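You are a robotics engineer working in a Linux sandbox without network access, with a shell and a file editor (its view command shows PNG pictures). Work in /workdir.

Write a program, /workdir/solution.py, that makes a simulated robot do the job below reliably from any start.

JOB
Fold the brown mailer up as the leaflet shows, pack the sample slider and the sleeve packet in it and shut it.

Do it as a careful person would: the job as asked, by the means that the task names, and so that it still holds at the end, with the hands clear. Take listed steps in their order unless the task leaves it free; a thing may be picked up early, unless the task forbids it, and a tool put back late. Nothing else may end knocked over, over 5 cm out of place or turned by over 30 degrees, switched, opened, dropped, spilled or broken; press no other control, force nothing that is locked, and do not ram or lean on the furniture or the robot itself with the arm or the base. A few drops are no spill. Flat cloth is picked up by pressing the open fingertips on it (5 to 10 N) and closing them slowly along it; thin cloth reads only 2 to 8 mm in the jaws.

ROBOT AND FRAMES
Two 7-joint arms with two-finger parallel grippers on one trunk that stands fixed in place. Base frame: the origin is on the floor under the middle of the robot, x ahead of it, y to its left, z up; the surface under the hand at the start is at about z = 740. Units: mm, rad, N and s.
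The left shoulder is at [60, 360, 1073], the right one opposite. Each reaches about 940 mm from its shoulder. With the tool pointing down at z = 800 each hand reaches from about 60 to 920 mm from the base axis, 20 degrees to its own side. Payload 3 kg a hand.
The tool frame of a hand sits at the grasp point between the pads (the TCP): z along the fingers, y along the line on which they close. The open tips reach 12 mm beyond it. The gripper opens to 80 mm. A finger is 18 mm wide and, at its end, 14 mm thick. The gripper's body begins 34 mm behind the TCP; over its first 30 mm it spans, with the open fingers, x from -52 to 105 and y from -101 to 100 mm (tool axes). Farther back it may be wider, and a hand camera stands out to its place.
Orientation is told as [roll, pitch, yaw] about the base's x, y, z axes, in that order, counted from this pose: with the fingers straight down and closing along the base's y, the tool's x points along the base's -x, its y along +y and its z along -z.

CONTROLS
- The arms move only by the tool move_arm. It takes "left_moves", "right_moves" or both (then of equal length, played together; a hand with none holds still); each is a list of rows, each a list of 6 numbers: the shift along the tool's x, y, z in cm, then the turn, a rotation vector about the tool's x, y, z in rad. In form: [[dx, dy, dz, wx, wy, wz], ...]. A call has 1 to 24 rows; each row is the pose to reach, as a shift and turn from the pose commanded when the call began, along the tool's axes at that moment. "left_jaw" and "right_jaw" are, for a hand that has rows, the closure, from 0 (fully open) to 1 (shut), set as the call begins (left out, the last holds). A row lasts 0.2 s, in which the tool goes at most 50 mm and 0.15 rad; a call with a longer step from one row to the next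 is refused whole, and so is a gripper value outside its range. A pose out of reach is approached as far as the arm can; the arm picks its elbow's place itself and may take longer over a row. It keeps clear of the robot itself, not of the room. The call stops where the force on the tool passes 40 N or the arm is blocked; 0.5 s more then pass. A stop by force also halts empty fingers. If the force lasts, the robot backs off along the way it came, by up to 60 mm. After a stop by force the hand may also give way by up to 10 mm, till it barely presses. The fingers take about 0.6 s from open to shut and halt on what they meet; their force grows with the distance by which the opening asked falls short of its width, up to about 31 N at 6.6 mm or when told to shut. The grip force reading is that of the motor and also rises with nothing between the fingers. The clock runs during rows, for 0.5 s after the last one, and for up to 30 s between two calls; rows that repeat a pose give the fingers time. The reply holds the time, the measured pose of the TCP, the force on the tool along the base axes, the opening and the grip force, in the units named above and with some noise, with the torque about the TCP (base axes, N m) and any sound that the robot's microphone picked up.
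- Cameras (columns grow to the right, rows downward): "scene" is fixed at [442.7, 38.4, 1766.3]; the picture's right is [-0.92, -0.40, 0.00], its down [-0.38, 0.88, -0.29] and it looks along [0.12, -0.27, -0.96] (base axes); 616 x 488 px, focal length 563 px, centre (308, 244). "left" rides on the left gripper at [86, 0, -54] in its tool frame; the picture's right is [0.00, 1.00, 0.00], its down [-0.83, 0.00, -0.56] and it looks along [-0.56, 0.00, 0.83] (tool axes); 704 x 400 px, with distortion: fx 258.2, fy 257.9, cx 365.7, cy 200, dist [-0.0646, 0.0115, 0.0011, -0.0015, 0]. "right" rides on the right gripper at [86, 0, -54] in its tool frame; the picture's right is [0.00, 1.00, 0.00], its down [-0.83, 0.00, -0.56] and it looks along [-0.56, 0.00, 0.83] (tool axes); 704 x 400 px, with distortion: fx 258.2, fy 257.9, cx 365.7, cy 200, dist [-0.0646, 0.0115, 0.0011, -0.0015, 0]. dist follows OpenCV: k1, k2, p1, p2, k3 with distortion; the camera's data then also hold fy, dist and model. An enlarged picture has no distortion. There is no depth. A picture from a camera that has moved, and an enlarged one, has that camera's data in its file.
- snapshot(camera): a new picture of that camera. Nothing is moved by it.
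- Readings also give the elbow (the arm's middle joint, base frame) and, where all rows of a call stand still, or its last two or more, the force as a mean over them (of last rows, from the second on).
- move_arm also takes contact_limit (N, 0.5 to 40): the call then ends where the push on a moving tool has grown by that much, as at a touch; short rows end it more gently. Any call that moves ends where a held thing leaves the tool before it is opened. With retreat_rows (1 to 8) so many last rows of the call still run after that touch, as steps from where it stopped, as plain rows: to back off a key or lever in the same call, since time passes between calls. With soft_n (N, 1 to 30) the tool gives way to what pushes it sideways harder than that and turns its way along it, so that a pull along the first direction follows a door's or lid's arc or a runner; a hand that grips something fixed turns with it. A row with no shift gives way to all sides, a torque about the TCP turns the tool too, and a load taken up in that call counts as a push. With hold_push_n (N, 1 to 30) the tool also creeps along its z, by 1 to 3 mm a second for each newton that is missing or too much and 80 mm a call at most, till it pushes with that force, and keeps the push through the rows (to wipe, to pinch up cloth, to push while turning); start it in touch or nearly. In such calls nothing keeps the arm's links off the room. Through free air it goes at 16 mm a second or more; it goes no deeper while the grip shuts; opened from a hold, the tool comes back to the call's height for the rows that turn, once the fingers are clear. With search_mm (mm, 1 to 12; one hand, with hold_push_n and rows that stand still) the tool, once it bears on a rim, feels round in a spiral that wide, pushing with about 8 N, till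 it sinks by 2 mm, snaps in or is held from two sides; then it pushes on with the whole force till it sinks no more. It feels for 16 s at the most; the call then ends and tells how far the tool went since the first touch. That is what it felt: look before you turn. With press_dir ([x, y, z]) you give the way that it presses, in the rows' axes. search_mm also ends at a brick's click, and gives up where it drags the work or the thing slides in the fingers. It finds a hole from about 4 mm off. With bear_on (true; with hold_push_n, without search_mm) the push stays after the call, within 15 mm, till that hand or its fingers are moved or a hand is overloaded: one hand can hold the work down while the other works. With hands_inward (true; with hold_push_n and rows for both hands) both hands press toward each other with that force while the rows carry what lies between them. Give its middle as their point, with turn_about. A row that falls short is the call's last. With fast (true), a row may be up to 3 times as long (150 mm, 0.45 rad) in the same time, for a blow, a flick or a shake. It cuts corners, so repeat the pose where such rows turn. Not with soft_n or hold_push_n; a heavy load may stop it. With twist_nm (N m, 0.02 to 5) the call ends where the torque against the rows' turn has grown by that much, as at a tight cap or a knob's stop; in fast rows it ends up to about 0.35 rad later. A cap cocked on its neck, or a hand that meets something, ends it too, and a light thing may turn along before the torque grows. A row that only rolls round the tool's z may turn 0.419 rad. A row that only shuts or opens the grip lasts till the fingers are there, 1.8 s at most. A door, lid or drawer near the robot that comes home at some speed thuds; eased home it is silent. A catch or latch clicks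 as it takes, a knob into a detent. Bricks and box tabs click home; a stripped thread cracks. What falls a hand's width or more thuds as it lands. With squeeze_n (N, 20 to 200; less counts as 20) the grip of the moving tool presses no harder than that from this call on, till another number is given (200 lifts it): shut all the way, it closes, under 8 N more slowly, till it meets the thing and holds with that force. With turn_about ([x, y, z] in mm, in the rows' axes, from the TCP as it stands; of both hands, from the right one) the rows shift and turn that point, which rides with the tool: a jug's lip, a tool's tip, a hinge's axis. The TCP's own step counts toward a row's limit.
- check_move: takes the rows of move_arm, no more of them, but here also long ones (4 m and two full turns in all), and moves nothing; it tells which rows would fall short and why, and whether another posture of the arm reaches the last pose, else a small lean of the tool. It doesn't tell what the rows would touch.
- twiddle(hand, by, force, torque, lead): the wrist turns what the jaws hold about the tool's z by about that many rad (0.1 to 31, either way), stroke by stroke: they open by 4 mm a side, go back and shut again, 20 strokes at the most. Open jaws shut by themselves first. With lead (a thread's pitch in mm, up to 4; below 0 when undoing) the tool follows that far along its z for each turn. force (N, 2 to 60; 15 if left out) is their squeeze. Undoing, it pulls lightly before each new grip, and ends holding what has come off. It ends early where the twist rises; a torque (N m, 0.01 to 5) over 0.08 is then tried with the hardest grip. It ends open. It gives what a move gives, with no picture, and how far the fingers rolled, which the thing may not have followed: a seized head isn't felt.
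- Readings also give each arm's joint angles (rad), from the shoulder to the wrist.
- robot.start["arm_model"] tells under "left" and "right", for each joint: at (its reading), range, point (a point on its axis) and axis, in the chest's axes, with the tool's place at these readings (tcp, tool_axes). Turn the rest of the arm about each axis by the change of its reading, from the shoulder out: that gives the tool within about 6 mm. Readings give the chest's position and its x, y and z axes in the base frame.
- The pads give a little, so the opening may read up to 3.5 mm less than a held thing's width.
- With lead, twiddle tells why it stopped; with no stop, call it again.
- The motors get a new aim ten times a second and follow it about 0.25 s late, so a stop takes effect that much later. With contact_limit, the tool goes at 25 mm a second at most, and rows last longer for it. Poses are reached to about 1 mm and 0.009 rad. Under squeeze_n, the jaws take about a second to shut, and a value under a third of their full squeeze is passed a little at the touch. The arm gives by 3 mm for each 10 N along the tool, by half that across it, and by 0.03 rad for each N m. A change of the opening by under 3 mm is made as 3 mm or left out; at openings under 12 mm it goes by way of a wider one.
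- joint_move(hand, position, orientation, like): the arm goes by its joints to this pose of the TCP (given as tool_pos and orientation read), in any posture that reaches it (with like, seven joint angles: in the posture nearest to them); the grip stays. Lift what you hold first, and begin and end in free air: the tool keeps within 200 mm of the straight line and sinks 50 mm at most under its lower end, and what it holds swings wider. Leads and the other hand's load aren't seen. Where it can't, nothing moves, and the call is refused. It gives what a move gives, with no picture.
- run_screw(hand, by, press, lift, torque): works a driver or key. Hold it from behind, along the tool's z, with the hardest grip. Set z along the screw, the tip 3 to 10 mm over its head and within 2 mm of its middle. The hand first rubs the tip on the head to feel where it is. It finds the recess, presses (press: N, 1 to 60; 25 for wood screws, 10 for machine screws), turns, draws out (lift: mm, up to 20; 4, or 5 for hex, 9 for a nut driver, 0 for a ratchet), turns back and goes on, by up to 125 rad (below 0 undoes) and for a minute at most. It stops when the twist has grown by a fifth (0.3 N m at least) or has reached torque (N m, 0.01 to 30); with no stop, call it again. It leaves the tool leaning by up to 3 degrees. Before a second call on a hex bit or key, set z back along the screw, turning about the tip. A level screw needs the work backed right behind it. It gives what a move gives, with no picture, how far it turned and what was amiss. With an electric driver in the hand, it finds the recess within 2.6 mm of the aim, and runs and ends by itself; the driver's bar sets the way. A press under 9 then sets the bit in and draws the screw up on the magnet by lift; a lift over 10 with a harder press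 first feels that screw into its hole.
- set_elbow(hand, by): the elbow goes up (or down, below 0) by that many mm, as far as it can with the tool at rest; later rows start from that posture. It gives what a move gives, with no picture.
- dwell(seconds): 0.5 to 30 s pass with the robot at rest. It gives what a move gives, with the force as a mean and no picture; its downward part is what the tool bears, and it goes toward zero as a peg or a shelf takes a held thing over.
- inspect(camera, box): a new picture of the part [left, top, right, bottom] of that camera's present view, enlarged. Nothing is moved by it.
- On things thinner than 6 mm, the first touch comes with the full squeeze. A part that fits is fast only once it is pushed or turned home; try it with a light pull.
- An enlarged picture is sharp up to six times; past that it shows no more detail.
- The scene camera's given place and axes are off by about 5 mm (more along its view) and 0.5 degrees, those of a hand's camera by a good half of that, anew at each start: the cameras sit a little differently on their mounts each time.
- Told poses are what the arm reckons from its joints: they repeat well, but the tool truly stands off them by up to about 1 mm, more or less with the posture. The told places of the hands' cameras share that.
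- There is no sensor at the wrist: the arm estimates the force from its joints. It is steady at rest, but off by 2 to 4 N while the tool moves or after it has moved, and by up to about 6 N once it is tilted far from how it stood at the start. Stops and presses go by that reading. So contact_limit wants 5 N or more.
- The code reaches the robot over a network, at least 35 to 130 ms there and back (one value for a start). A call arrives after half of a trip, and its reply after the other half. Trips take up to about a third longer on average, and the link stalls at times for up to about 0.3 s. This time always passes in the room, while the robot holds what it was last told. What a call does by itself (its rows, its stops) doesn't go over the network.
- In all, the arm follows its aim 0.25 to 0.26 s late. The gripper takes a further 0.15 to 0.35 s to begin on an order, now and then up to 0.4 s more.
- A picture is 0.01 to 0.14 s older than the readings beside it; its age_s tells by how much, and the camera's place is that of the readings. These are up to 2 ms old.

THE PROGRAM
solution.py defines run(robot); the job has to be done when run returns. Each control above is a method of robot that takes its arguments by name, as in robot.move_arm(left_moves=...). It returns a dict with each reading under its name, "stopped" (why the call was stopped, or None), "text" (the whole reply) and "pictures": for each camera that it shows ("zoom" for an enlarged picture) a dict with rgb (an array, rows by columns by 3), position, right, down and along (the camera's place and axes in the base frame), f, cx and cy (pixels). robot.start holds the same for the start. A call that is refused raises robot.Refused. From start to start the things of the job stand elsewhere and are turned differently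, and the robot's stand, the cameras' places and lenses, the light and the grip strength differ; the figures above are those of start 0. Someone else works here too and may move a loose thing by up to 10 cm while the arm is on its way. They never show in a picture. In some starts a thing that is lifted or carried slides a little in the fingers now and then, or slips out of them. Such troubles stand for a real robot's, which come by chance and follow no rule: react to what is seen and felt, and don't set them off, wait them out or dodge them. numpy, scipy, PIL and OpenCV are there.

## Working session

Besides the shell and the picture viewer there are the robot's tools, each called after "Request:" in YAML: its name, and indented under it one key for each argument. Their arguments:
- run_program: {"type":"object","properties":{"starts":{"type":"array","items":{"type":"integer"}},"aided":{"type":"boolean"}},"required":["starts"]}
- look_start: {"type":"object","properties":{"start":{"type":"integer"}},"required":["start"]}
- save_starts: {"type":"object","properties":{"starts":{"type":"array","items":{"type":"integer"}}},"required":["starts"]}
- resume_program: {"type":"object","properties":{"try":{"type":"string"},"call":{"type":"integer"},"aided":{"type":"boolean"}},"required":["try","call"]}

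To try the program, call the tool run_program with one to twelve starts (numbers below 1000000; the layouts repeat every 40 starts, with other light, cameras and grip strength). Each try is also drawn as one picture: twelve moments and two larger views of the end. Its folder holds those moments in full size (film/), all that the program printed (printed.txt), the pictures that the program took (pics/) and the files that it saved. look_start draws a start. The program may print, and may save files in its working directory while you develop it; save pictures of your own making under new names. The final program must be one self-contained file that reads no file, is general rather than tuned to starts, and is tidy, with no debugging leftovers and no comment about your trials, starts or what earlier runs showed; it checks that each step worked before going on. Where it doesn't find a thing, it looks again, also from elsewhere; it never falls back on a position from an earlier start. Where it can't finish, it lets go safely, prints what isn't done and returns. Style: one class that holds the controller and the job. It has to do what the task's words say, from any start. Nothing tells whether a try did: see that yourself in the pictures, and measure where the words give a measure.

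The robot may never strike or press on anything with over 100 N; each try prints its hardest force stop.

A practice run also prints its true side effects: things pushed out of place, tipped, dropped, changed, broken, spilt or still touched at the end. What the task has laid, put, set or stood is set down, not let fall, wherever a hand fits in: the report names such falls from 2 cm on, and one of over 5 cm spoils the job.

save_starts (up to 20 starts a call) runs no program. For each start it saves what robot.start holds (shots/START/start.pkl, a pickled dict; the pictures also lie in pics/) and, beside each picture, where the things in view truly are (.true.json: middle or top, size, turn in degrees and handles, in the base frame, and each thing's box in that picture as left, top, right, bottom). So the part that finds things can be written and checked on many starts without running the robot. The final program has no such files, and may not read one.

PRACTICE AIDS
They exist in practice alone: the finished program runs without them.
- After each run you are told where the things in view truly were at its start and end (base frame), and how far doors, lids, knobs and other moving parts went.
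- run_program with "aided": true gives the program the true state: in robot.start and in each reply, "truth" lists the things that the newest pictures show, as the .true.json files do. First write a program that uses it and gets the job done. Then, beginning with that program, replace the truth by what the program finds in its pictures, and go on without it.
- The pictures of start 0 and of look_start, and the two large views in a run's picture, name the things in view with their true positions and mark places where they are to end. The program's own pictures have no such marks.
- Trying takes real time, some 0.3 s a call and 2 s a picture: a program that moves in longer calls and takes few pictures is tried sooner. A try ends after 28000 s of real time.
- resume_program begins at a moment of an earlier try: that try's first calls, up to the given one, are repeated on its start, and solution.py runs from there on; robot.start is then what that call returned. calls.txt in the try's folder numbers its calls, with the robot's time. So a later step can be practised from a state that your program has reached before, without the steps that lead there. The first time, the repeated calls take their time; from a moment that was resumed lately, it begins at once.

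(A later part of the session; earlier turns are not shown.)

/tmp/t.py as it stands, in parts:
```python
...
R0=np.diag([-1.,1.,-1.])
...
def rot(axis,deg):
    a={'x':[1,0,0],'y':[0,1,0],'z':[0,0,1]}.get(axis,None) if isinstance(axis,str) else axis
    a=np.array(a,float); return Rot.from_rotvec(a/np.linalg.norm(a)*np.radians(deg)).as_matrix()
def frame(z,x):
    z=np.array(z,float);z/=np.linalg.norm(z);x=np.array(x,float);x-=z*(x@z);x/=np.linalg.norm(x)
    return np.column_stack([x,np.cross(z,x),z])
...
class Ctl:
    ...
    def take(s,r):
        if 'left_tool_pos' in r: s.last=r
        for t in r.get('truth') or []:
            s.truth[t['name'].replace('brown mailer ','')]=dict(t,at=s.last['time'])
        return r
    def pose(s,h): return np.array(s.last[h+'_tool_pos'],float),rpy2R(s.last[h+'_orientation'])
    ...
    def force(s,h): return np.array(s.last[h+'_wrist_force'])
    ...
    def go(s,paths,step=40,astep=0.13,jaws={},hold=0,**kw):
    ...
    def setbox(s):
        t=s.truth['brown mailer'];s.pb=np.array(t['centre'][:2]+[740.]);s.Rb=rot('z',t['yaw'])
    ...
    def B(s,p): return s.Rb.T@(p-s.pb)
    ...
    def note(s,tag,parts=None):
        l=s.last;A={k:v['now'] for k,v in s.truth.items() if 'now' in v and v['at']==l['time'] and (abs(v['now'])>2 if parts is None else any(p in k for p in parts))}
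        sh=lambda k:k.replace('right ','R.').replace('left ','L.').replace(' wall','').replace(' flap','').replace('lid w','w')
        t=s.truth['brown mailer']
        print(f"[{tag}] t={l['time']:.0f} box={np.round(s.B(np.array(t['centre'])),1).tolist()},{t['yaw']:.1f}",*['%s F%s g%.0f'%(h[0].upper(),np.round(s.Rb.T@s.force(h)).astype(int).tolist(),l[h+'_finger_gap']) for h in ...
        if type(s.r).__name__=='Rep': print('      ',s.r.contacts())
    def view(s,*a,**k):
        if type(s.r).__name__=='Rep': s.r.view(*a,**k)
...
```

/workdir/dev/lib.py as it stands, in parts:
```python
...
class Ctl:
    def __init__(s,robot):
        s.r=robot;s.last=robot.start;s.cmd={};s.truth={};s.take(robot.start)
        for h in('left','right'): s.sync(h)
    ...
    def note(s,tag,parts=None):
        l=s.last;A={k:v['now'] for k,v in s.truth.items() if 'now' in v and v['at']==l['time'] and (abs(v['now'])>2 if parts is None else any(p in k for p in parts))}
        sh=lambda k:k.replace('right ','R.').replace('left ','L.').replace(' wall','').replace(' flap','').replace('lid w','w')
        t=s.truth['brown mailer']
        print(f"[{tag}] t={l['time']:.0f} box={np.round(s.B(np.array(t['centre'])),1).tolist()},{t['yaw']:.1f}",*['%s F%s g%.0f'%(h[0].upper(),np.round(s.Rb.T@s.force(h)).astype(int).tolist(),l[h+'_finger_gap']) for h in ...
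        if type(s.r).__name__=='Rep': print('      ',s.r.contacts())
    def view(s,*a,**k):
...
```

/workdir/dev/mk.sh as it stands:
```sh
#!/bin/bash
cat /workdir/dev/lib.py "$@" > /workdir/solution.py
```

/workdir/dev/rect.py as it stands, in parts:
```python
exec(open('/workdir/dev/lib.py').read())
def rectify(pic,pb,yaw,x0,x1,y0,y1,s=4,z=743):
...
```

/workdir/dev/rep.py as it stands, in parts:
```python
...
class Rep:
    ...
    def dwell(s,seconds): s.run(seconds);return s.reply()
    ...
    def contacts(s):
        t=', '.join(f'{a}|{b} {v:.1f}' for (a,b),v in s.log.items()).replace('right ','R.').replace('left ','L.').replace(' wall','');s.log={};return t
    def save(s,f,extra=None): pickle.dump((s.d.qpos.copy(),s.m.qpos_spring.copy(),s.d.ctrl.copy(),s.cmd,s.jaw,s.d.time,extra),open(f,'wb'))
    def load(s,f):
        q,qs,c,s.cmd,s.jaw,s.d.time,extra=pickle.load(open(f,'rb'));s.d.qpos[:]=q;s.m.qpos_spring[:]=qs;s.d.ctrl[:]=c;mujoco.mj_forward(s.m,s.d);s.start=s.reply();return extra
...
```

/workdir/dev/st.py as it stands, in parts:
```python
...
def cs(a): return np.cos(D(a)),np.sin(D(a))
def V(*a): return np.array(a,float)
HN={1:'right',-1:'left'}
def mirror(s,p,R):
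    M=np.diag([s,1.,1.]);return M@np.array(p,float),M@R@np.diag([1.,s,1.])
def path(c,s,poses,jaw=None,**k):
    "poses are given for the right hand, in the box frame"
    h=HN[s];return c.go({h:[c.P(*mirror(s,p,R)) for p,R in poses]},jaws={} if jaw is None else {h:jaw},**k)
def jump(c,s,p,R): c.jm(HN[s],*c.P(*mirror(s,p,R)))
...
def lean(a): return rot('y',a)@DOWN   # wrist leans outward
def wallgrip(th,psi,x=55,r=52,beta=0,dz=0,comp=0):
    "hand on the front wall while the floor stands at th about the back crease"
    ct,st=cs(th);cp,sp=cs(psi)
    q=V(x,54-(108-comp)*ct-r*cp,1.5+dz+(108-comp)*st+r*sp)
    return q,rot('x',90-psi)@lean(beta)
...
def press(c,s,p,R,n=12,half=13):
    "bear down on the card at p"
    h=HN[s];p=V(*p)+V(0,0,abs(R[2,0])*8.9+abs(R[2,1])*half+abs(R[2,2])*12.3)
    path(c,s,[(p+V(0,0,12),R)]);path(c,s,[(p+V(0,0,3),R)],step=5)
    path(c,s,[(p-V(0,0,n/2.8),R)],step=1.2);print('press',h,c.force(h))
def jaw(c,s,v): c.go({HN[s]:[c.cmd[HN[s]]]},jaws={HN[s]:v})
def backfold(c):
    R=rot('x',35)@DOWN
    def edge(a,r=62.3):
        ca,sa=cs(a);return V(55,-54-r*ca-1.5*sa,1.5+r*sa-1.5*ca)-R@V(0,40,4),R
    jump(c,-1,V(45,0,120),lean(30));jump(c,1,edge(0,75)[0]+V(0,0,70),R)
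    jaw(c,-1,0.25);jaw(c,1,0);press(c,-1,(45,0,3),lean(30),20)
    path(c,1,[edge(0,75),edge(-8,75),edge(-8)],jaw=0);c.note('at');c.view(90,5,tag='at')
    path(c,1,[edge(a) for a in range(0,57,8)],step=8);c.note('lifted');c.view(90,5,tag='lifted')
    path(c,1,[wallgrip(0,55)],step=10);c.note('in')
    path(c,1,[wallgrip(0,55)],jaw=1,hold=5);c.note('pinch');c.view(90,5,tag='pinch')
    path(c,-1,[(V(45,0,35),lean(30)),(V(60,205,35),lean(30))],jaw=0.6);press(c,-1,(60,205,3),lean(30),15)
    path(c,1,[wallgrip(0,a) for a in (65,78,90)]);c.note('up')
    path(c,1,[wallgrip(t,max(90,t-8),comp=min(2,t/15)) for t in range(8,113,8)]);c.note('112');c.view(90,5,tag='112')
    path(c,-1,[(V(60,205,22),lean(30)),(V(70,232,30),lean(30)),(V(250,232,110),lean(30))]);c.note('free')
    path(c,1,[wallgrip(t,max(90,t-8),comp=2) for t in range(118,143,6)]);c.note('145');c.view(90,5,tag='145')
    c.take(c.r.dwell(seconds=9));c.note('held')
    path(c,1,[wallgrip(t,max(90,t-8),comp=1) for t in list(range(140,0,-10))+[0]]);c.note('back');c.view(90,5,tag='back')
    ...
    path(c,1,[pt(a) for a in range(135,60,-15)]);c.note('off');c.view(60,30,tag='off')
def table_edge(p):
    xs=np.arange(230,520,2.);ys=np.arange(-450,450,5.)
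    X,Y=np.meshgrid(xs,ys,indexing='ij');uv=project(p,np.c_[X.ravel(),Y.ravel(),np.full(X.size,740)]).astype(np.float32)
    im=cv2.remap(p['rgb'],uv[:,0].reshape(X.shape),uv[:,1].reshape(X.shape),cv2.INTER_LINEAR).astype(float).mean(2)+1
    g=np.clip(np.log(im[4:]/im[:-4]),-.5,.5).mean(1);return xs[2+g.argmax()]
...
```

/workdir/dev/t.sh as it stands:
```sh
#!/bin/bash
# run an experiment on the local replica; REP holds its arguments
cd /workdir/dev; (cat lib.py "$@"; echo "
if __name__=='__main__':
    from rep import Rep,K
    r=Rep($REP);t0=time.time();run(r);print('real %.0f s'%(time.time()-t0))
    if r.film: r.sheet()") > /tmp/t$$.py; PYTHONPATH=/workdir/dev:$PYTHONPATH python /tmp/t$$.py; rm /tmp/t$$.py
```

```bash
cd /workdir; python - <<'E'
s=open('dev/st.py').read()
a=s.index('def backfold');b=s.index('def table_edge')
s=s[:a]+'''U0=frame([0,0,-1],[0,-1,0])           # closing along box x, camera to the front
def tip(p,R,y): return V(*p)-R@V(0,y,8),R
def grip(th=0,psi=90,comp=0,dz=0): return wallgrip(th,psi,55,50,15,dz,comp)
def backfold(c):
    R=rot('x',35)@lean(15)
    def edge(a,r=62.3):
        ca,sa=cs(a);return V(55,-54-r*ca-1.5*sa,1.5+r*sa-1.5*ca)-R@V(0,40,4),R
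    H=rot('x',-20)@frame([0,0,-1],[0,1,0])
    jump(c,-1,V(25,10,120),H);jump(c,1,edge(0,75)[0]+V(0,0,70),R)
    jaw(c,-1,0);jaw(c,1,0);press(c,-1,(25,15,3),H,18)
    path(c,1,[edge(0,75),edge(-8,75),edge(-8)],step=20);c.note('at')
    path(c,1,[edge(a) for a in range(0,65,8)],step=8);c.note('lifted');c.view(90,5,tag='lifted')
    path(c,1,[grip(0,55)],step=10)
    path(c,1,[grip(0,55)],jaw=1,hold=5);c.note('pinch');c.view(90,5,tag='pinch')
    path(c,-1,[(V(25,15,35),H),(V(60,205,60),H)],jaw=0.75)
    jump(c,-1,V(60,200,60),lean(30));press(c,-1,(60,200,3),lean(30),15)
    path(c,1,[grip(0,a) for a in (65,78,90)]);c.note('up')
    path(c,1,[grip(t,max(90,t-8),comp=min(1,t/15)) for t in range(8,113,8)]);c.note('112');c.view(90,5,tag='112')
    path(c,-1,[(V(60,200,22),lean(30)),(V(70,222,30),lean(30)),(V(250,222,110),lean(30))])
    path(c,1,[grip(t,max(90,t-8),comp=1) for t in range(118,143,6)]);c.note('145');c.view(90,5,tag='145')
    c.take(c.r.dwell(seconds=9))
    path(c,1,[grip(t,max(90,t-8),comp=0) for t in list(range(140,0,-10))]+[grip(dz=-3)]);c.note('back');c.view(90,5,tag='back')
def ears(c,s):
    R=lambda a:rot('z',-a)@lean(35)
    f=lambda x,y,a:tip((x,y,30),R(a),-21.5)
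    jump(c,s,*tip((200,88,90),R(0),-21.5));jaw(c,s,1-30/80)
    path(c,s,[f(170,88,0),f(126,88,0),f(126,60,0),f(122,40,12),f(112,26,24),f(102,22,30)],step=12);c.note('b1');c.view(60*s,50,tag='b1')
    path(c,s,[f(140,40,20),f(170,40,20)]);c.note('b1 off')
    F=rot('x',20)@U0
    g=lambda x,y,z=28:tip((x,y,z),F,46.5)
    path(c,s,[g(175,40,60)],jaw=0)
    path(c,s,[g(170,48),g(135,48),g(118,30),g(100,24),g(80,24),g(62,32),g(52,46)],step=10);c.note('b2');c.view(60*s,50,tag='b2')
    c.take(c.r.dwell(seconds=3))
    path(c,s,[g(62,32),g(80,24),g(100,24),g(125,20)],step=15);c.note('b2 off')
    g=lambda x,y,z=28:tip((x,y,z),U0,46.5)
    path(c,s,[g(165,-10),g(165,-75),g(128,-75),g(126,-50),g(116,-30),g(98,-22),g(78,-20),g(60,-24),g(50,-32)],step=10);c.note('f');c.view(60*s,50,tag='f')
    c.take(c.r.dwell(seconds=3))
    path(c,s,[g(60,-24),g(78,-20),g(98,-22),g(125,-22),g(170,-22,90)],step=15);c.note('f off');c.view(60*s,50,tag='f off')
def swap(c,s):
    "hand s takes over the front wall"
    p,R=grip();jump(c,s,p+V(25,0,70),R);jaw(c,s,0.6)
    path(c,s,[grip()],step=15);path(c,s,[grip()],jaw=1,hold=4);c.note('both')
    jaw(c,-s,0.6);path(c,-s,[(p+V(25,0,70),R),(p+V(150,0,90),R)]);path(c,s,[grip(dz=-3)],step=1.5);c.note('swapped')
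'''+s[b:]
open('dev/st.py','w').write(s)
E
cat > dev/e5.py <<'E'
def run(robot):
    c=Ctl(robot);c.setbox();backfold(c)
    if type(robot).__name__=='Rep': robot.save('/tmp/s1.pkl')
E
cat > dev/e6.py <<'E'
def run(robot):
    if type(robot).__name__=='Rep': robot.load('/tmp/s1.pkl')
    c=Ctl(robot);c.cmd=dict(robot.cmd);c.setbox();ears(c,-1);swap(c,-1);ears(c,1)
    if type(robot).__name__=='Rep': robot.save('/tmp/s2.pkl')
E
export REP="k=K*1.1,mu=0.45,pad=0.8"; dev/t.sh st.py e5.py | cut -c1-200;  dev/t.sh st.py e6.py | cut -c1-220
```

```text
press left [-7.55963831e-02  7.27695758e-04  1.67265657e+01]
[at] t=10 box=[-0.0, 0.0, 1.5],-90.0 L F[0, 0, 17] g80 R F[0, 0, 0] g80 
       L.tipa|floor 8.4, L.tipb|floor 8.4
[lifted] t=14 box=[-0.0, 0.0, 1.5],-90.0 L F[0, 0, 17] g80 R F[0, -2, -1] g80 front=65
       L.tipa|floor 8.5, L.tipb|floor 8.4, R.tipa|front 2.6
[pinch] t=17 box=[-0.0, 0.0, 1.5],-90.0 L F[0, 0, 17] g80 R F[0, -1, 1] g3 front=55
       L.tipa|floor 9.2, L.tipb|floor 9.1, R.tipa|front 31.3, R.tipb|front 30.7
press left [ 1.25761373e-02 -1.61959304e-02  1.36086867e+01]
[up] t=26 box=[-0.0, 0.3, 1.5],-90.0 L F[0, 0, 14] g20 R F[0, 0, 1] g3 front=90
       R.tipa|front 31.2, R.tipb|front 31.2, L.tipa|lid 5.4, L.tipb|lid 7.0, L.tipa|tuck flap 1.2
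[112] t=29 box=[0.0, 73.8, 52.5],-90.0 L F[0, 0, 14] g20 R F[0, -1, 8] g3 front=-7 back=110
       R.tipa|front 33.2, R.tipb|front 30.6, L.tipa|lid 6.4, L.tipb|lid 7.0, L.tipa|tuck flap 1.5, L.palm|front 0.9
[145] t=32 box=[-0.1, 99.5, 43.7],-90.1 L F[0, 0, 0] g20 R F[1, 1, 7] g2 front=-9 back=134 lid=10
       L.palm|front 3.0, R.tipa|front 46.4, R.tipb|front 41.1, L.tipa|lid 4.1, L.tipb|lid 3.9, L.tipa|tuck flap 1.0, L.outer|L.back ear 27.2, floor|R.back ear 38.2, floor|L.back ear 38.2, R.outer|R.ba
[back] t=46 box=[-0.2, -0.2, 5.1],-90.0 L F[0, 0, 0] g20 R F[0, -1, 1] g3 front=86 back=68
       floor|R.back ear 21.8, floor|L.back ear 21.7, R.tipa|front 40.2, R.tipb|front 36.6, R.outer|R.back ear 13.9, L.outer|L.back ear 13.2
real 9 s
[b1] t=52 box=[6.4, -0.2, 5.0],-89.6 L F[-20, 0, 13] g30 R F[14, -1, -3] g3 front=90 back=79 L.back ear=74 L.outer=2
       R.tipa|front 31.9, R.tipb|front 31.3, L.shanka|L.back ear 0.8, L.tipa|L.back ear 1.6, L.palm|L.front ear 21.8, L.outer|L.front ear 6.0
[b1 off] t=53 box=[1.6, 0.6, 5.5],-90.2 L F[0, 0, 0] g30 R F[1, 0, 1] g3 front=88 back=76 L.back ear=37
       R.tipa|front 31.4, R.tipb|front 31.2, L.outer|L.front ear 16.8, L.palm|L.front ear 16.2, L.tipa|L.back ear 0.8
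[b2] t=60 box=[2.2, 3.0, 5.2],-91.5 L F[-3, -4, 1] g80 R F[2, 3, 1] g3 front=86 back=63 L.back ear=158
       R.tipa|front 31.2, R.tipb|front 32.8, L.shankb|L.back ear 12.1, L.outer|L.front ear 0.3, L.tipb|L.back ear 2.9, L.cam|front 4.1
[b2 off] t=65 box=[0.7, 0.8, 5.2],-90.3 L F[0, 0, 0] g80 R F[1, 0, 1] g3 front=86 back=63 L.back ear=91
       L.cam|front 3.3, R.tipa|front 30.9, R.tipb|front 32.6, L.tipb|L.back ear 2.1, L.shankb|L.back ear 0.5
[f] t=72 box=[0.4, -0.2, 5.1],-89.9 L F[-1, 1, 0] g80 R F[1, -1, 1] g3 front=86 back=70 L.front ear=166 L.back ear=90
       R.tipa|front 32.3, R.tipb|front 38.6, L.palm|front 6.5, L.shankb|L.front ear 5.3
[f off] t=78 box=[-0.1, -0.0, 5.2],-89.8 L F[0, 0, 0] g80 R F[0, -1, 1] g3 front=86 back=70 L.front ear=96 L.back ear=90
       R.tipa|front 32.0, R.tipb|front 30.8, L.shankb|L.front ear 2.1
[both] t=83 box=[0.0, 0.1, 5.2],-89.9 L F[0, 0, 0] g3 R F[0, 0, 1] g3 front=86 back=70 L.front ear=96 L.back ear=90
       R.tipa|front 31.3, R.tipb|front 30.9, L.tipa|front 31.1, L.tipb|front 30.9
[swapped] t=87 box=[-0.0, -0.1, 3.9],-89.9 L F[0, 0, 1] g3 R F[0, 0, 0] g32 front=87 back=70 L.front ear=96 L.back ear=90
       L.tipa|front 31.1, L.tipb|front 31.2, R.tipa|front 31.2, R.tipb|front 30.8
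[b1] t=93 box=[-6.3, 0.0, 3.8],-90.1 L F[-15, 0, -2] g3 R F[21, -2, 14] g30 front=90 back=79 R.front ear=-12 R.back ear=74 L.front ear=96 L.back ear=90
       L.tipa|front 31.3, L.tipb|front 31.8, R.tipb|R.back ear 1.5, R.shankb|R.back ear 0.8, R.palm|R.front ear 25.3
[b1 off] t=94 box=[-1.2, 0.2, 4.1],-89.8 L F[-1, 0, 1] g3 R F[0, 0, 0] g30 front=89 back=76 R.back ear=37 L.front ear=96 L.back ear=90
       L.tipa|front 31.0, L.tipb|front 31.6, R.palm|R.front ear 17.3, R.tipb|R.back ear 1.2
[b2] t=101 box=[-2.7, 2.9, 3.8],-88.4 L F[-2, 3, 1] g3 R F[3, -4, 1] g80 front=87 back=63 R.back ear=158 L.front ear=96 L.back ear=90
       L.tipa|front 33.4, L.tipb|front 31.2, R.shanka|R.back ear 12.3, R.tipa|R.back ear 2.9, R.cam|front 5.3
[b2 off] t=106 box=[-1.3, 0.6, 3.6],-89.7 L F[-1, 0, 1] g3 R F[0, 0, 0] g80 front=87 back=63 R.back ear=91 L.front ear=96 L.back ear=90
       L.tipa|front 32.8, L.tipb|front 30.9, R.cam|front 3.7, R.tipa|R.back ear 1.8, R.shanka|R.back ear 0.4
[f] t=113 box=[-1.2, -0.4, 3.5],-90.1 L F[-1, -1, 1] g3 R F[1, 1, 1] g80 front=88 back=65 R.front ear=166 R.back ear=91 L.front ear=96 L.back ear=90
       L.tipa|front 32.0, L.tipb|front 31.8, R.shanka|R.front ear 4.0
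[f off] t=119 box=[-0.7, -0.3, 3.5],-90.1 L F[0, -1, 1] g3 R F[0, 0, 0] g80 front=88 back=66 R.front ear=95 R.back ear=91 L.front ear=96 L.back ear=90
       L.tipa|front 30.8, L.tipb|front 31.9, R.shanka|R.front ear 2.1
real 8 s
```

```bash
cd /workdir; python - <<'E'
s=open('dev/st.py').read()
a=s.index('def ears');b=s.index('def swap')
s=s[:a]+'''def trace(c,s,poses,tag,**k):
    if type(c.r).__name__!='Rep' or tag not in TRACE: path(c,s,poses,**k);return c.note(tag)
    for i,p in enumerate(poses): path(c,s,[p],**k);c.note(tag+str(i));c.view(VIEW[0]*s,VIEW[1],tag=tag+str(i),span=VIEW[2])
import os
TRACE=os.environ.get('TRACE','').split();VIEW=eval(os.environ.get('VIEW','(60,50,400)'))
def settle(c,s):
    "take a fresh grip on the front wall and bear down"
    path(c,s,[grip()],jaw=0.85,hold=3);path(c,s,[grip()],jaw=1,hold=4);path(c,s,[grip(dz=-4)],step=1.5);c.note('settled')
def ears(c,s):
    g=lambda x,y,z=32:tip((x,y,z),U0,46.5)
    jump(c,s,*g(165,-80,100));jaw(c,s,0)
    trace(c,s,[g(165,-80),g(126,-75),g(124,-50),g(114,-33),g(98,-24),g(78,-20),g(60,-21),g(50,-26)],'f',step=10)
    c.take(c.r.dwell(seconds=3))
    trace(c,s,[g(60,-21),g(78,-20),g(98,-22),g(125,-22),g(190,-22,90)],'f-off',step=15)
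    f=lambda x,y,z=30:tip((x,y,z),lean(35),-21.5)
    jump(c,s,*f(190,88,90));jaw(c,s,1-30/80)
    trace(c,s,[f(170,88),f(126,88),f(126,60),f(120,40),f(110,20),f(140,30),f(180,40)],'b1',step=12)
    F=rot('x',17)@U0
    g=lambda x,y,z=33:tip((x,y,z),F,46.5)
    jump(c,s,*g(175,40,60));jaw(c,s,0)
    trace(c,s,[g(170,52),g(135,52),g(120,36),g(102,28),g(80,26),g(62,30),g(52,38)],'b2',step=10)
    c.take(c.r.dwell(seconds=3))
    trace(c,s,[g(62,30),g(80,26),g(102,24),g(125,20),g(190,20,90)],'b2-off',step=15)
'''+s[b:]
open('dev/st.py','w').write(s)
s=open('dev/lib.py').read()
s=s.replace("print('      ',s.r.contacts())","print('      ',s.r.contacts())")
open('dev/lib.py','w').write(s)
s=open('dev/rep.py').read()
s=s.replace("for (a,b),v in s.log.items())","for (a,b),v in s.log.items() if not(v>22 and 'tip' in a))")
open('dev/rep.py','w').write(s)
E
sed -i 's/c.setbox();ears(c,-1)/c.setbox();settle(c,1);ears(c,-1)/' dev/e6.py
export REP="k=K*1.1,mu=0.45,pad=0.8"; TRACE="b2" dev/t.sh st.py e6.py | cut -c1-220 | head -28
```

```text
[settled] t=50 box=[-0.0, 0.1, 5.3],-90.0 L F[0, 0, 0] g20 R F[0, 0, 1] g3 front=86 back=67
       R.shanka|front 4.3
[f] t=58 box=[0.1, -0.4, 5.2],-89.8 L F[-1, 1, 1] g80 R F[1, -1, 1] g3 front=86 back=70 L.front ear=158
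       L.shankb|L.front ear 5.1
[f-off] t=64 box=[-0.4, -0.2, 5.2],-89.8 L F[0, 0, 0] g80 R F[-1, -1, 1] g3 front=86 back=70 L.front ear=91
       L.shankb|L.front ear 2.8
[b1] t=71 box=[0.2, -0.0, 5.2],-90.0 L F[0, 0, 0] g30 R F[0, -1, 1] g3 front=86 back=76 L.front ear=91 L.back ear=36 L.wing=7
       L.shanka|L.back ear 0.8, L.tipa|L.back ear 1.5, L.palm|L.lid wing 2.9
[b20] t=74 box=[0.2, -0.0, 5.2],-90.0 L F[0, 0, 0] g80 R F[0, -1, 1] g3 front=86 back=76 L.front ear=91 L.back ear=36 L.wing=7
       
[b21] t=76 box=[1.0, 0.4, 5.2],-90.3 L F[-5, -2, 6] g79 R F[2, 0, 1] g3 front=86 back=72 L.front ear=91 L.back ear=44 L.wing=7
       L.shankb|L.back ear 8.0
[b22] t=77 box=[0.9, 0.5, 5.2],-90.3 L F[-2, -1, 3] g80 R F[2, 0, 1] g3 front=86 back=73 L.front ear=91 L.back ear=72 L.wing=7
       L.shankb|L.back ear 12.5
[b23] t=78 box=[0.8, 0.4, 5.2],-90.3 L F[-1, 0, 1] g80 R F[1, 0, 1] g3 front=86 back=77 L.front ear=91 L.back ear=93 L.wing=7
       L.shankb|L.back ear 2.7
[b24] t=79 box=[0.9, 0.4, 5.2],-90.3 L F[-3, 0, 1] g80 R F[2, 0, 1] g3 front=86 back=78 L.front ear=91 L.back ear=120 L.wing=7
       L.shankb|L.back ear 2.7, L.tipb|L.back ear 2.1
[b25] t=79 box=[1.1, 0.6, 5.3],-90.4 L F[-2, 0, 0] g80 R F[2, 0, 1] g3 front=86 back=73 L.front ear=91 L.back ear=143 L.wing=7
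       L.tipb|L.back ear 2.4
[b26] t=80 box=[1.1, 0.8, 5.3],-90.5 L F[-2, -1, 0] g80 R F[2, 0, 1] g3 front=86 back=66 L.front ear=91 L.back ear=154 L.wing=7
       L.tipb|L.back ear 2.2
[b2-off] t=86 box=[0.7, 0.5, 5.3],-90.3 L F[0, 0, 0] g80 R F[1, 0, 1] g3 front=86 back=66 L.front ear=91 L.back ear=88 L.wing=7
       L.tipb|L.back ear 1.9, L.shankb|L.back ear 0.6
[both] t=91 box=[0.4, 0.1, 5.3],-90.0 L F[0, 1, 0] g3 R F[1, 0, 1] g3 front=86 back=66 L.front ear=91 L.back ear=88 L.wing=7
       
[swapped] t=95 box=[0.4, -0.0, 4.0],-90.0 L F[0, 0, 1] g3 R F[0, 0, 0] g32 front=87 back=66 L.front ear=91 L.back ear=88 L.wing=7
       
```

View /tmp/rep.png

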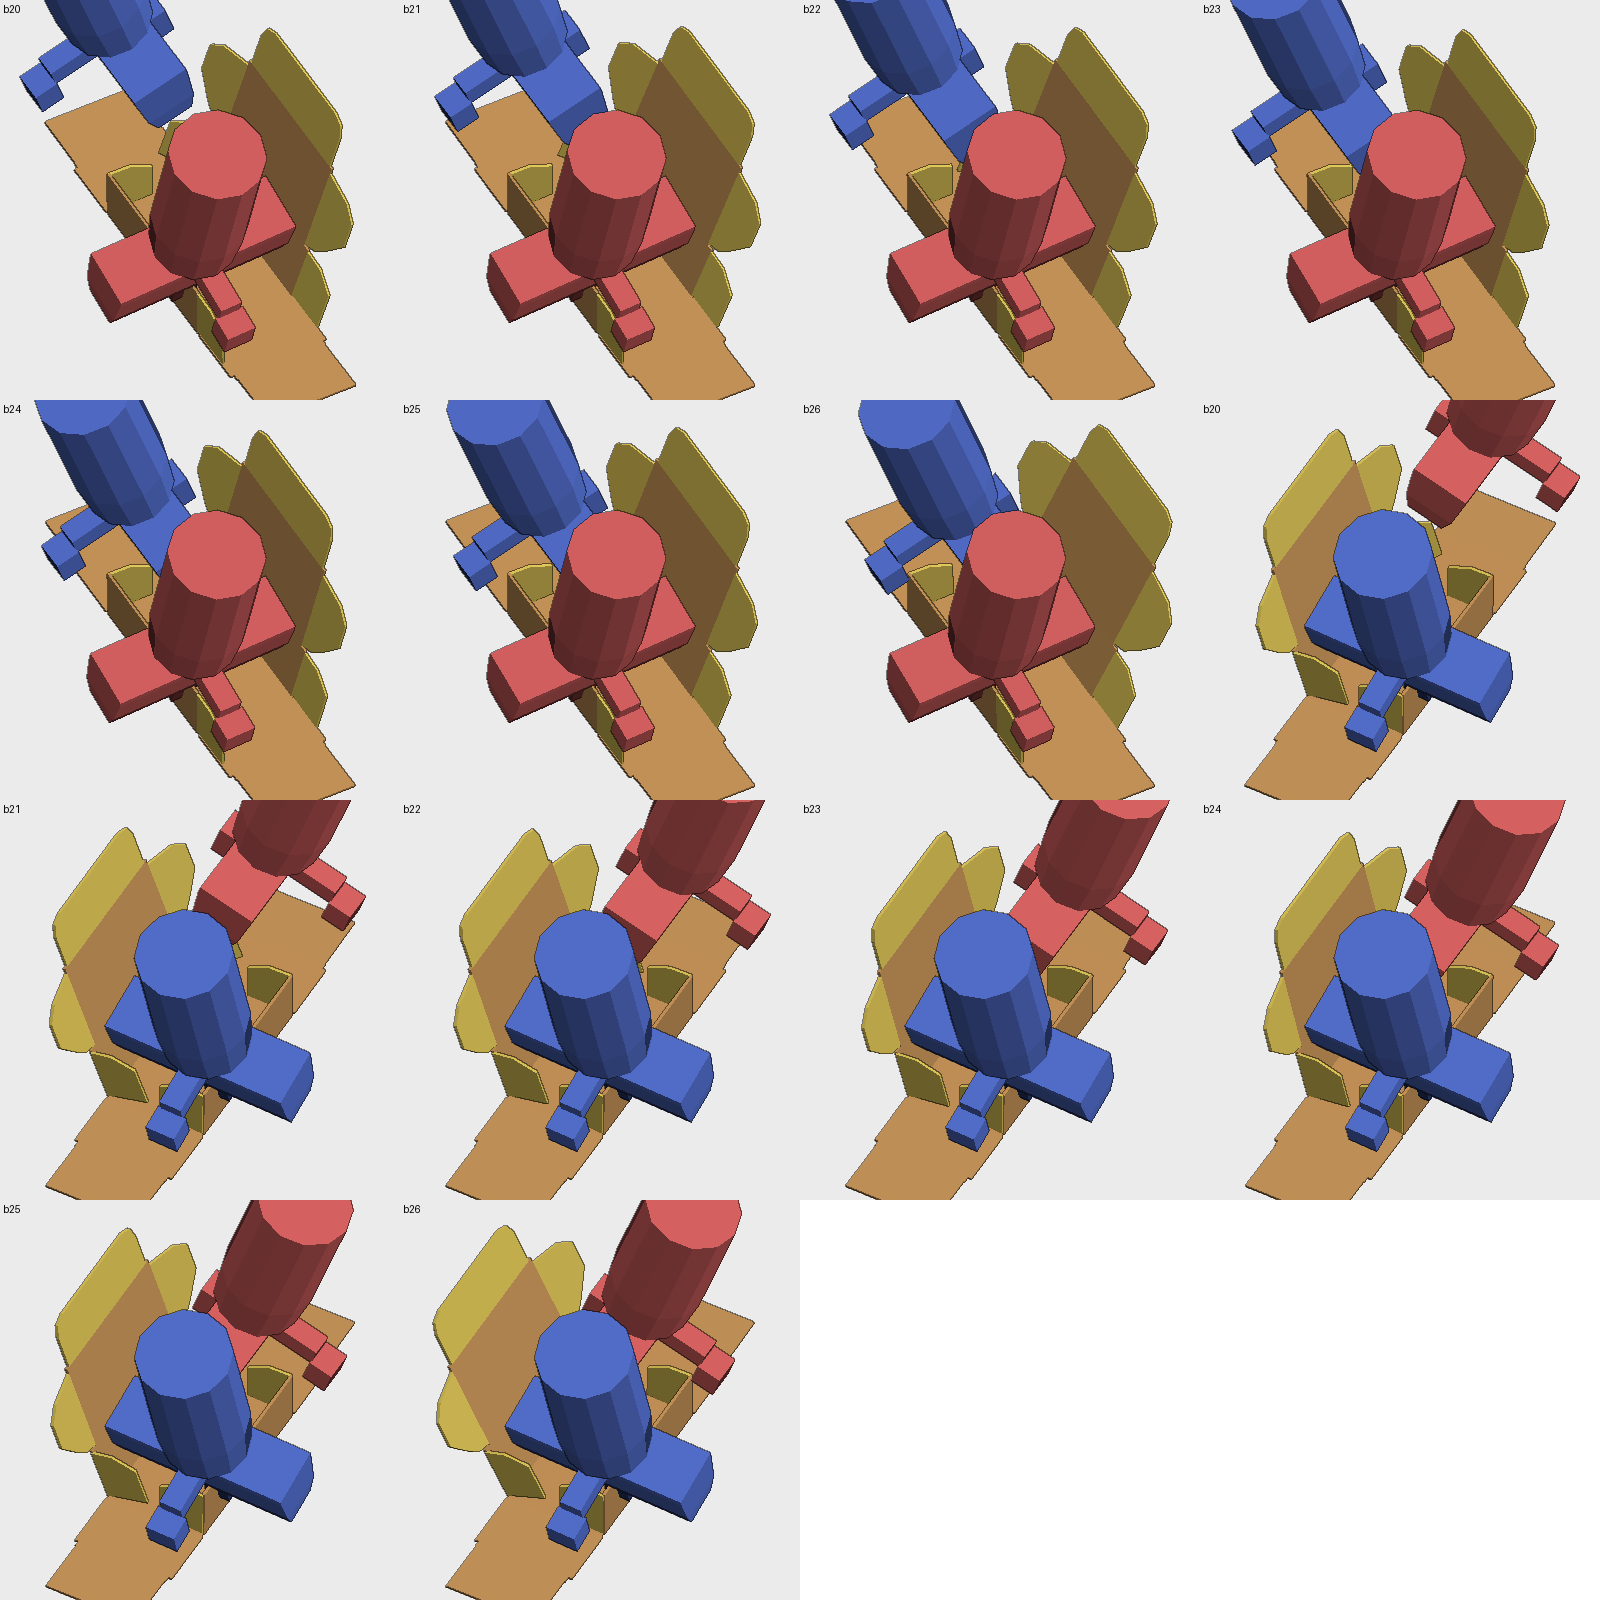

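```bash
cd /workdir; python - <<'E'
s=open('dev/st.py').read()
a=s.index('def settle');b=s.index('def ears')
s=s[:a]+'''def bear(c,s,n=10):
    "lower the hand until it bears on the work with about n newtons"
    h=HN[s]
    for _ in range(5):
        p,R=c.cmd[h];e=(c.pose(h)[0]-p)[2]*2.8
        if abs(e-n)<2.5: break
        c.go({h:[(p-V(0,0,min(4,(n-e)/2.8)),R)]},step=1.3)
    print('bear',h,round(c.B(c.pose(h)[0])[2],1),c.force(h))
'''+s[b:]
s=s.replace("path(c,s,[grip(dz=-3)],step=1.5);c.note('swapped')","bear(c,s);c.note('swapped')").replace("+[grip(dz=-3)]);c.note('back')","+[grip()]);bear(c,1);c.note('back')")
s=s.replace("[g(170,52),g(135,52),g(120,36),g(102,28)","[g(158,30),g(155,60),g(138,58),g(124,42),g(104,30)").replace("jump(c,s,*g(175,40,60))","jump(c,s,*g(175,30,60))")
s=s.replace("tip((x,y,z),lean(35),-21.5)","tip((x,y,z),lean(38),-21.5)").replace("f=lambda x,y,z=30","f=lambda x,y,z=28").replace("f(110,20),f(140,30)","f(111,20),f(140,30)")
s=s.replace("def table_edge",'''def upright(c,s):
    "pull the lid forward by its wing so that the back wall stands"
    f=lambda x,y,z=112:tip((x,y,z),lean(50),-46.5)
    jump(c,s,*f(190,135));jaw(c,s,0)
    trace(c,s,[f(122,135),f(122,45),f(122,70),f(190,75)],'upright',step=15)
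def rolled(a,pose):
    p,R=pose;Q=rot('y',a);o=V(93.3,0,0);return o+Q@(p-o),Q@R
def side(c,s):
    H=HN[-s];z0=mirror(-s,c.B(c.pose(H)[0]),R0)[0][2]-grip()[0][2];base=grip(dz=z0)
    Y=-5
    def L(x,z,t,g): R=rot('y',t)@U0;return V(x,Y,z)-R@V(0,-g/2,12.3),R
    jump(c,s,*L(260,80,40,80));jaw(c,s,0)
    path(c,-s,[base]+[rolled(a,base) for a in (2,4,6,8)]);c.note('rolled')
    trace(c,s,[L(250,16,40,80),L(205,16,40,80)],'under',step=15)
    path(c,-s,[rolled(a,base) for a in (6,4,2,0)]);bear(c,-s,12);c.note('down')
    arc=lambda a,r:L(93.3+r*cs(a)[0]+2*cs(a)[1],1.5+r*cs(a)[1]-2*cs(a)[0],40,80)
    trace(c,s,[arc(a,110) for a in (20,35,50,65,80,95)],'lift',step=15)
    c.take(c.r.dwell(seconds=2))
    trace(c,s,[arc(75,110),arc(55,112),L(185,130,40,80),L(230,130,40,80)],'loose',step=20)
    G=42
    path(c,s,[L(240,50,55,G)],jaw=1-G/80,hold=3)
    trace(c,s,[L(190,40,55,G),L(150,40,55,G),L(120,40,55,G),L(96,40,55,G),L(95.5,40,40,G),L(95.5,40,25,G),L(95.5,40,12,G),L(95.5,36,0,G),L(95.5,23,0,G)],'roll',step=10,astep=0.08)
    for g in (32,22,12):
        path(c,s,[L(95.5,23,0,g)],jaw=1-g/80,hold=3);c.note('g%d'%g);c.view(0,10,tag='g',span=400)
    path(c,s,[L(95,23,0,9.8)],jaw=1,hold=4);c.note('shut');c.view(0,10,tag='g',span=400)
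def table_edge''')
open('dev/st.py','w').write(s)
E
sed -i 's/settle(c,1);//' dev/e6.py
cat > dev/e7.py <<'E'
def run(robot):
    if type(robot).__name__=='Rep': robot.load('/tmp/s2.pkl')
    c=Ctl(robot);c.cmd=dict(robot.cmd);c.setbox();upright(c,1);side(c,1)
E
export REP="k=K*1.1,mu=0.45,pad=0.8"; dev/t.sh st.py e5.py | tail -4| cut -c1-150; dev/t.sh st.py e6.py | cut -c1-200 | head -10;  VIEW="(0,5,400)" TRACE=roll dev/t.sh st.py e7.py | sed 's/L.front ear=[0-9]* L.back ear=[0-9]*//' | cut -c1-200
```

```text
bear right 42.0 [-9.12344404e-01 -5.70261246e-03  7.78458726e+00]
[back] t=50 box=[-0.2, -0.1, 1.5],-90.0 L F[0, 0, 0] g20 R F[0, -1, 8] g3 front=90 back=68
       floor|R.back ear 21.8, floor|L.back ear 21.7, R.outer|R.back ear 13.9, L.outer|L.back ear 13.2
real 8 s
[f] t=58 box=[0.3, 0.5, 1.5],-90.2 L F[-1, 1, 1] g80 R F[0, -1, 8] g3 front=90 back=68 L.front ear=159
       L.shankb|L.front ear 5.1
[f-off] t=64 box=[0.2, 0.2, 1.5],-90.0 L F[0, 0, 0] g80 R F[0, -1, 8] g3 front=90 back=68 L.front ear=91
       L.shankb|L.front ear 2.5
[b1] t=72 box=[0.1, 0.0, 1.5],-89.9 L F[0, 0, 0] g30 R F[0, -1, 8] g3 front=90 back=76 L.front ear=91 L.back ear=36
       L.shanka|L.back ear 0.6, L.tipa|L.back ear 1.6
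[b2] t=79 box=[2.2, 1.5, 1.5],-91.1 L F[-2, -1, 0] g80 R F[3, 0, 8] g3 front=90 back=67 L.front ear=91 L.back ear=154 L.wing=8
       L.shankb|L.back ear 3.5, L.block|L.lid wing 6.4, L.tipb|L.back ear 3.3
[b2-off] t=85 box=[1.8, 1.0, 1.5],-90.8 L F[0, 0, 0] g80 R F[2, 0, 8] g3 front=90 back=67 L.front ear=91 L.back ear=88 L.wing=8
       L.tipb|L.back ear 1.7, L.shankb|L.back ear 0.8
[upright] t=134 box=[0.7, -0.9, 1.5],-89.6 L F[-2, -1, 9] g3 R F[0, 0, 0] g80 front=90 back=77 lid=5 R.front ear=91 R.back ear=88 R.wing=8  L.wing=2
       R.shankb|R.lid wing 0.5, R.tipb|R.lid wing 1.2, L.palm|L.lid wing 0.4, L.palm|lid 0.5
[rolled] t=138 box=[-0.3, -0.2, 14.2],-89.3 L F[1, 0, 1] g3 R F[0, 0, 0] g80 front=90 back=76 lid=5 R.front ear=91 R.back ear=88 R.wing=8  L.outer=8 L.wing=2
       
[under] t=140 box=[-0.4, -0.2, 13.9],-89.3 L F[1, 0, 1] g3 R F[0, 0, 0] g80 front=89 back=76 lid=5 R.front ear=91 R.back ear=88 R.wing=8  L.outer=7 L.wing=2
       
bear left 51.5 [-0.51731785  0.3852204  10.90109412]
[down] t=142 box=[0.5, -0.1, 1.5],-89.2 L F[0, -1, 11] g3 R F[0, 0, 0] g80 front=90 back=76 lid=5 R.front ear=91 R.back ear=88 R.outer=11 R.wall top=4 R.inner=2 R.wing=8  L.outer=5 L.wing=2
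       R.shankb|R.inner 0.6
[lift] t=145 box=[0.6, -0.1, 1.5],-89.2 L F[0, 0, 11] g3 R F[1, 0, 0] g80 front=90 back=76 lid=5 R.front ear=91 R.back ear=88 R.outer=82 R.wall top=18 R.inner=14 R.wing=8  L.outer=5 L.wing=2
       R.shankb|R.inner 0.6, R.tipb|R.inner 0.7
[loose] t=150 box=[0.7, -0.1, 1.5],-89.2 L F[0, 0, 11] g3 R F[0, 0, 0] g80 front=90 back=75 lid=5 R.front ear=91 R.back ear=88 R.outer=41 R.wall top=7 R.inner=8 R.wing=8  L.outer=5 L.wing=2
       R.tipb|R.inner 1.0
[roll0] t=153 box=[0.7, -0.0, 1.5],-89.2 L F[0, 0, 11] g3 R F[0, 0, 0] g42 front=90 back=75 lid=5 R.front ear=91 R.back ear=88 R.outer=47 R.wall top=7 R.inner=8 R.wing=8  L.outer=5 L.wing=2
       R.tipa|R.inner 0.4
[roll1] t=154 box=[0.7, -0.0, 1.5],-89.2 L F[0, 0, 11] g3 R F[1, 0, 1] g42 front=90 back=75 lid=5 R.front ear=91 R.back ear=88 R.outer=70 R.wall top=7 R.inner=8 R.wing=8  L.outer=5 L.wing=2
       R.tipa|R.inner 1.2
[roll2] t=155 box=[0.7, -0.0, 1.5],-89.2 L F[0, 0, 11] g3 R F[1, 0, 1] g42 front=90 back=75 lid=5 R.front ear=91 R.back ear=90 R.outer=90 R.wall top=11 R.inner=8 R.wing=8  L.outer=5 L.wing=2
       R.tipa|R.inner 1.5, R.outer|R.back ear 0.3
[roll3] t=157 box=[0.4, 0.2, 1.5],-89.0 L F[0, 0, 11] g3 R F[2, 0, 2] g42 front=90 back=75 lid=5 R.front ear=91 R.back ear=94 R.outer=90 R.wall top=48 R.inner=24 R.wing=8  L.outer=4 L.wing=2
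       R.wall top|R.back ear 3.2, R.tipa|R.inner 5.4, R.outer|R.front ear 5.7
[roll4] t=158 box=[0.4, 0.2, 1.5],-89.0 L F[0, 0, 11] g3 R F[2, 0, 2] g42 front=90 back=75 lid=5 R.front ear=91 R.back ear=95 R.outer=90 R.wall top=53 R.inner=41 R.wing=8  L.outer=4 L.wing=2
       R.outer|R.front ear 2.0, R.wall top|R.back ear 3.7, R.tipa|R.inner 3.3
[roll5] t=159 box=[0.5, 0.2, 1.5],-89.0 L F[0, 0, 11] g3 R F[1, 0, 2] g42 front=90 back=75 lid=5 R.front ear=91 R.back ear=92 R.outer=89 R.wall top=57 R.inner=53 R.wing=8  L.outer=4 L.wing=2
       R.outer|R.front ear 1.1, R.wall top|R.back ear 4.9, R.tipa|R.inner 2.5, R.tipb|R.outer 2.6
[roll6] t=160 box=[0.5, 0.2, 1.5],-89.0 L F[0, 0, 11] g3 R F[1, 0, 2] g42 front=90 back=75 lid=5 R.front ear=91 R.back ear=92 R.outer=89 R.wall top=58 R.inner=64 R.wing=8  L.outer=4 L.wing=2
       R.wall top|R.back ear 5.2, R.tipa|R.inner 2.2, R.tipb|R.outer 1.5
[roll7] t=161 box=[0.5, 0.2, 1.5],-89.0 L F[0, 0, 11] g3 R F[1, 0, 3] g42 front=90 back=75 lid=5 R.front ear=91 R.back ear=93 R.outer=89 R.wall top=57 R.inner=77 R.wing=8  L.outer=4 L.wing=2
       R.wall top|R.back ear 5.6, R.tipb|R.outer 2.1, R.tipa|R.inner 2.3, R.inner|R.back ear 7.0
[roll8] t=162 box=[0.4, 0.2, 1.5],-89.0 L F[0, 0, 11] g3 R F[1, 0, 3] g42 front=90 back=75 lid=5 R.front ear=91 R.back ear=91 R.outer=89 R.wall top=53 R.inner=90 R.wing=8  L.outer=4 L.wing=2
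       R.wall top|R.back ear 7.2, R.inner|R.back ear 12.4, R.tipb|R.outer 2.7, R.tipa|R.inner 2.4
[g32] t=164 box=[-0.1, 0.3, 1.5],-88.9 L F[-1, 0, 11] g3 R F[0, 0, 3] g32 front=90 back=75 lid=5 R.front ear=91 R.back ear=89 R.outer=89 R.wall top=52 R.inner=100 R.wing=8  L.outer=4 L.wing=2
       R.wall top|R.back ear 23.3, R.inner|R.back ear 23.3, R.tipb|R.outer 9.9, R.tipa|R.inner 3.5, R.outer|R.back ear 1.1
[g22] t=165 box=[-0.2, 0.3, 1.5],-88.9 L F[-2, 0, 11] g3 R F[-3, 1, 3] g23 front=90 back=75 lid=5 R.front ear=91 R.back ear=89 R.outer=89 R.wall top=51 R.inner=111 R.wing=8  L.outer=4 L.wing=2
       R.wall top|R.back ear 71.8, R.inner|R.back ear 68.6, R.tipb|R.outer 11.9, R.tipa|R.inner 7.0, R.outer|R.back ear 3.3
[g12] t=166 box=[0.2, 0.2, 1.5],-89.0 L F[-1, 0, 12] g3 R F[-6, 0, 3] g16 front=90 back=75 lid=5 R.front ear=90 R.back ear=90 R.outer=90 R.wall top=51 R.inner=119 R.wing=8  L.outer=4 L.wing=2
       R.wall top|R.back ear 205.9, R.inner|R.back ear 220.4, R.tipb|R.outer 18.3, R.tipa|R.inner 19.7, R.inner|R.front ear 14.0, R.outer|R.front ear 1.2
[shut] t=168 box=[0.1, 0.1, 1.5],-89.0 L F[-1, 0, 12] g3 R F[0, 0, 3] g9 front=90 back=76 lid=6 R.front ear=90 R.back ear=90 R.outer=90 R.wall top=56 R.inner=122 R.wing=8  L.outer=4 L.wing=2
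       R.outer|R.front ear 5.3, R.inner|R.front ear 69.8, R.wall top|R.back ear 489.8, R.inner|R.back ear 369.8
real 8 s
```

```bash
cd /workdir; python - <<'E'
s=open('dev/st.py').read()
s=s.replace("F=rot('x',17)@U0","F=rot('x',22)@U0").replace("g(124,42),g(104,30),g(80,26),g(62,30),g(52,38)]","g(124,40),g(106,24),g(92,20),g(78,22),g(62,30),g(52,38)]").replace("[g(62,30),g(80,26),g(102,24),g(125,20)","[g(62,30),g(78,22),g(102,18),g(125,18)")
a=s.index('def upright');b=s.index('def rolled')
s=s[:a]+'''def held(c,s): return mirror(s,c.B(c.cmd[HN[s]][0]),c.Rb.T@c.cmd[HN[s]][1])
def turned(pose,axis,a,o):
    p,R=pose;Q=rot(axis,a);return V(*o)+Q@(p-V(*o)),Q@R
def upright(c,s):
    "pull the lid forward by its wing so that the back wall stands"
    f=lambda x,y,z=112:tip((x,y,z),lean(50),-46.5)
    jump(c,s,*f(190,135));jaw(c,s,0);base=held(c,-s)
    path(c,-s,[turned(base,'x',a,(0,-54,0)) for a in (7,14)])
    trace(c,s,[f(118,135),f(118,20),f(118,70),f(190,75)],'upright',step=15)
    path(c,-s,[turned(base,'x',a,(0,-54,0)) for a in (7,0)])
'''+s[b:]
open('dev/st.py','w').write(s)
s=open('dev/lib.py').read()
s=s.replace("(abs(v['now'])>2 if parts is None else any(p in k for p in parts))}","(abs(v['now']-s.seen.get(k,0))>1.5 if parts is None else any(p in k for p in parts))}\n        s.seen.update(A)").replace("s.truth={};","s.truth={};s.seen={};")
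open('dev/lib.py','w').write(s)
E
export REP="k=K*1.1,mu=0.45,pad=0.8"; dev/t.sh st.py e6.py | cut -c1-200 | sed -n 7,10p; dev/t.sh st.py e7.py | cut -c1-200 | sed -n '1,2p;12,20p'
cat > dev/e8.py <<'E'
def run(robot):
    c=Ctl(robot);c.setbox();backfold(c);ears(c,-1);swap(c,-1);ears(c,1)
E
dev/mk.sh dev/st.py dev/e8.py
```

```text
[b2] t=79 box=[0.3, 0.5, 1.5],-90.2 L F[-2, -1, 0] g80 R F[0, 0, 8] g3 back=66 L.back ear=157
       L.shankb|L.back ear 3.9, L.tipb|L.back ear 2.5
[b2-off] t=85 box=[0.4, 0.4, 1.5],-90.2 L F[0, 0, 0] g80 R F[0, 0, 8] g3 L.back ear=90
       L.tipb|L.back ear 1.9
[upright] t=136 box=[0.3, -0.5, 1.5],-90.2 L F[0, -1, 9] g3 R F[0, 0, 0] g80 front=76 back=77 lid=7 R.front ear=91 R.back ear=90 R.wing=10 L.front ear=91 L.back ear=90
       R.shankb|R.lid wing 0.4, R.tipb|R.lid wing 1.7, floor|R.back ear 1.4, floor|L.back ear 1.4
[loose] t=153 box=[0.1, -0.1, 1.5],-90.0 L F[0, 0, 11] g3 R F[0, 0, 0] g80 R.outer=41 R.wall top=7 R.inner=8
       R.tipb|R.inner 1.1
[roll] t=162 box=[-0.2, 0.2, 1.5],-89.8 L F[0, 0, 11] g3 R F[0, 0, 3] g42 R.outer=88 R.wall top=54 R.inner=90
       R.tipa|R.inner 6.5, R.outer|R.front ear 8.2, R.wall top|R.back ear 6.8, R.tipb|R.outer 1.6, R.inner|R.back ear 11.2
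[g32] t=163 box=[-0.5, 0.2, 1.5],-89.8 L F[-1, 0, 11] g3 R F[-1, 0, 3] g32 R.inner=99
       R.wall top|R.back ear 23.5, R.inner|R.back ear 22.0, R.tipb|R.outer 9.5, R.tipa|R.inner 3.4, R.outer|R.back ear 1.3
[g22] t=165 box=[-0.6, 0.2, 1.5],-89.7 L F[-1, 0, 11] g3 R F[-3, 0, 3] g23 R.wall top=52 R.inner=110
       R.wall top|R.back ear 69.1, R.inner|R.back ear 63.6, R.tipb|R.outer 10.8, R.tipa|R.inner 6.6, R.outer|R.back ear 3.3
[g12] t=166 box=[-0.2, 0.1, 1.5],-89.8 L F[0, 0, 12] g3 R F[-7, 0, 2] g15 R.front ear=90 R.inner=118
```

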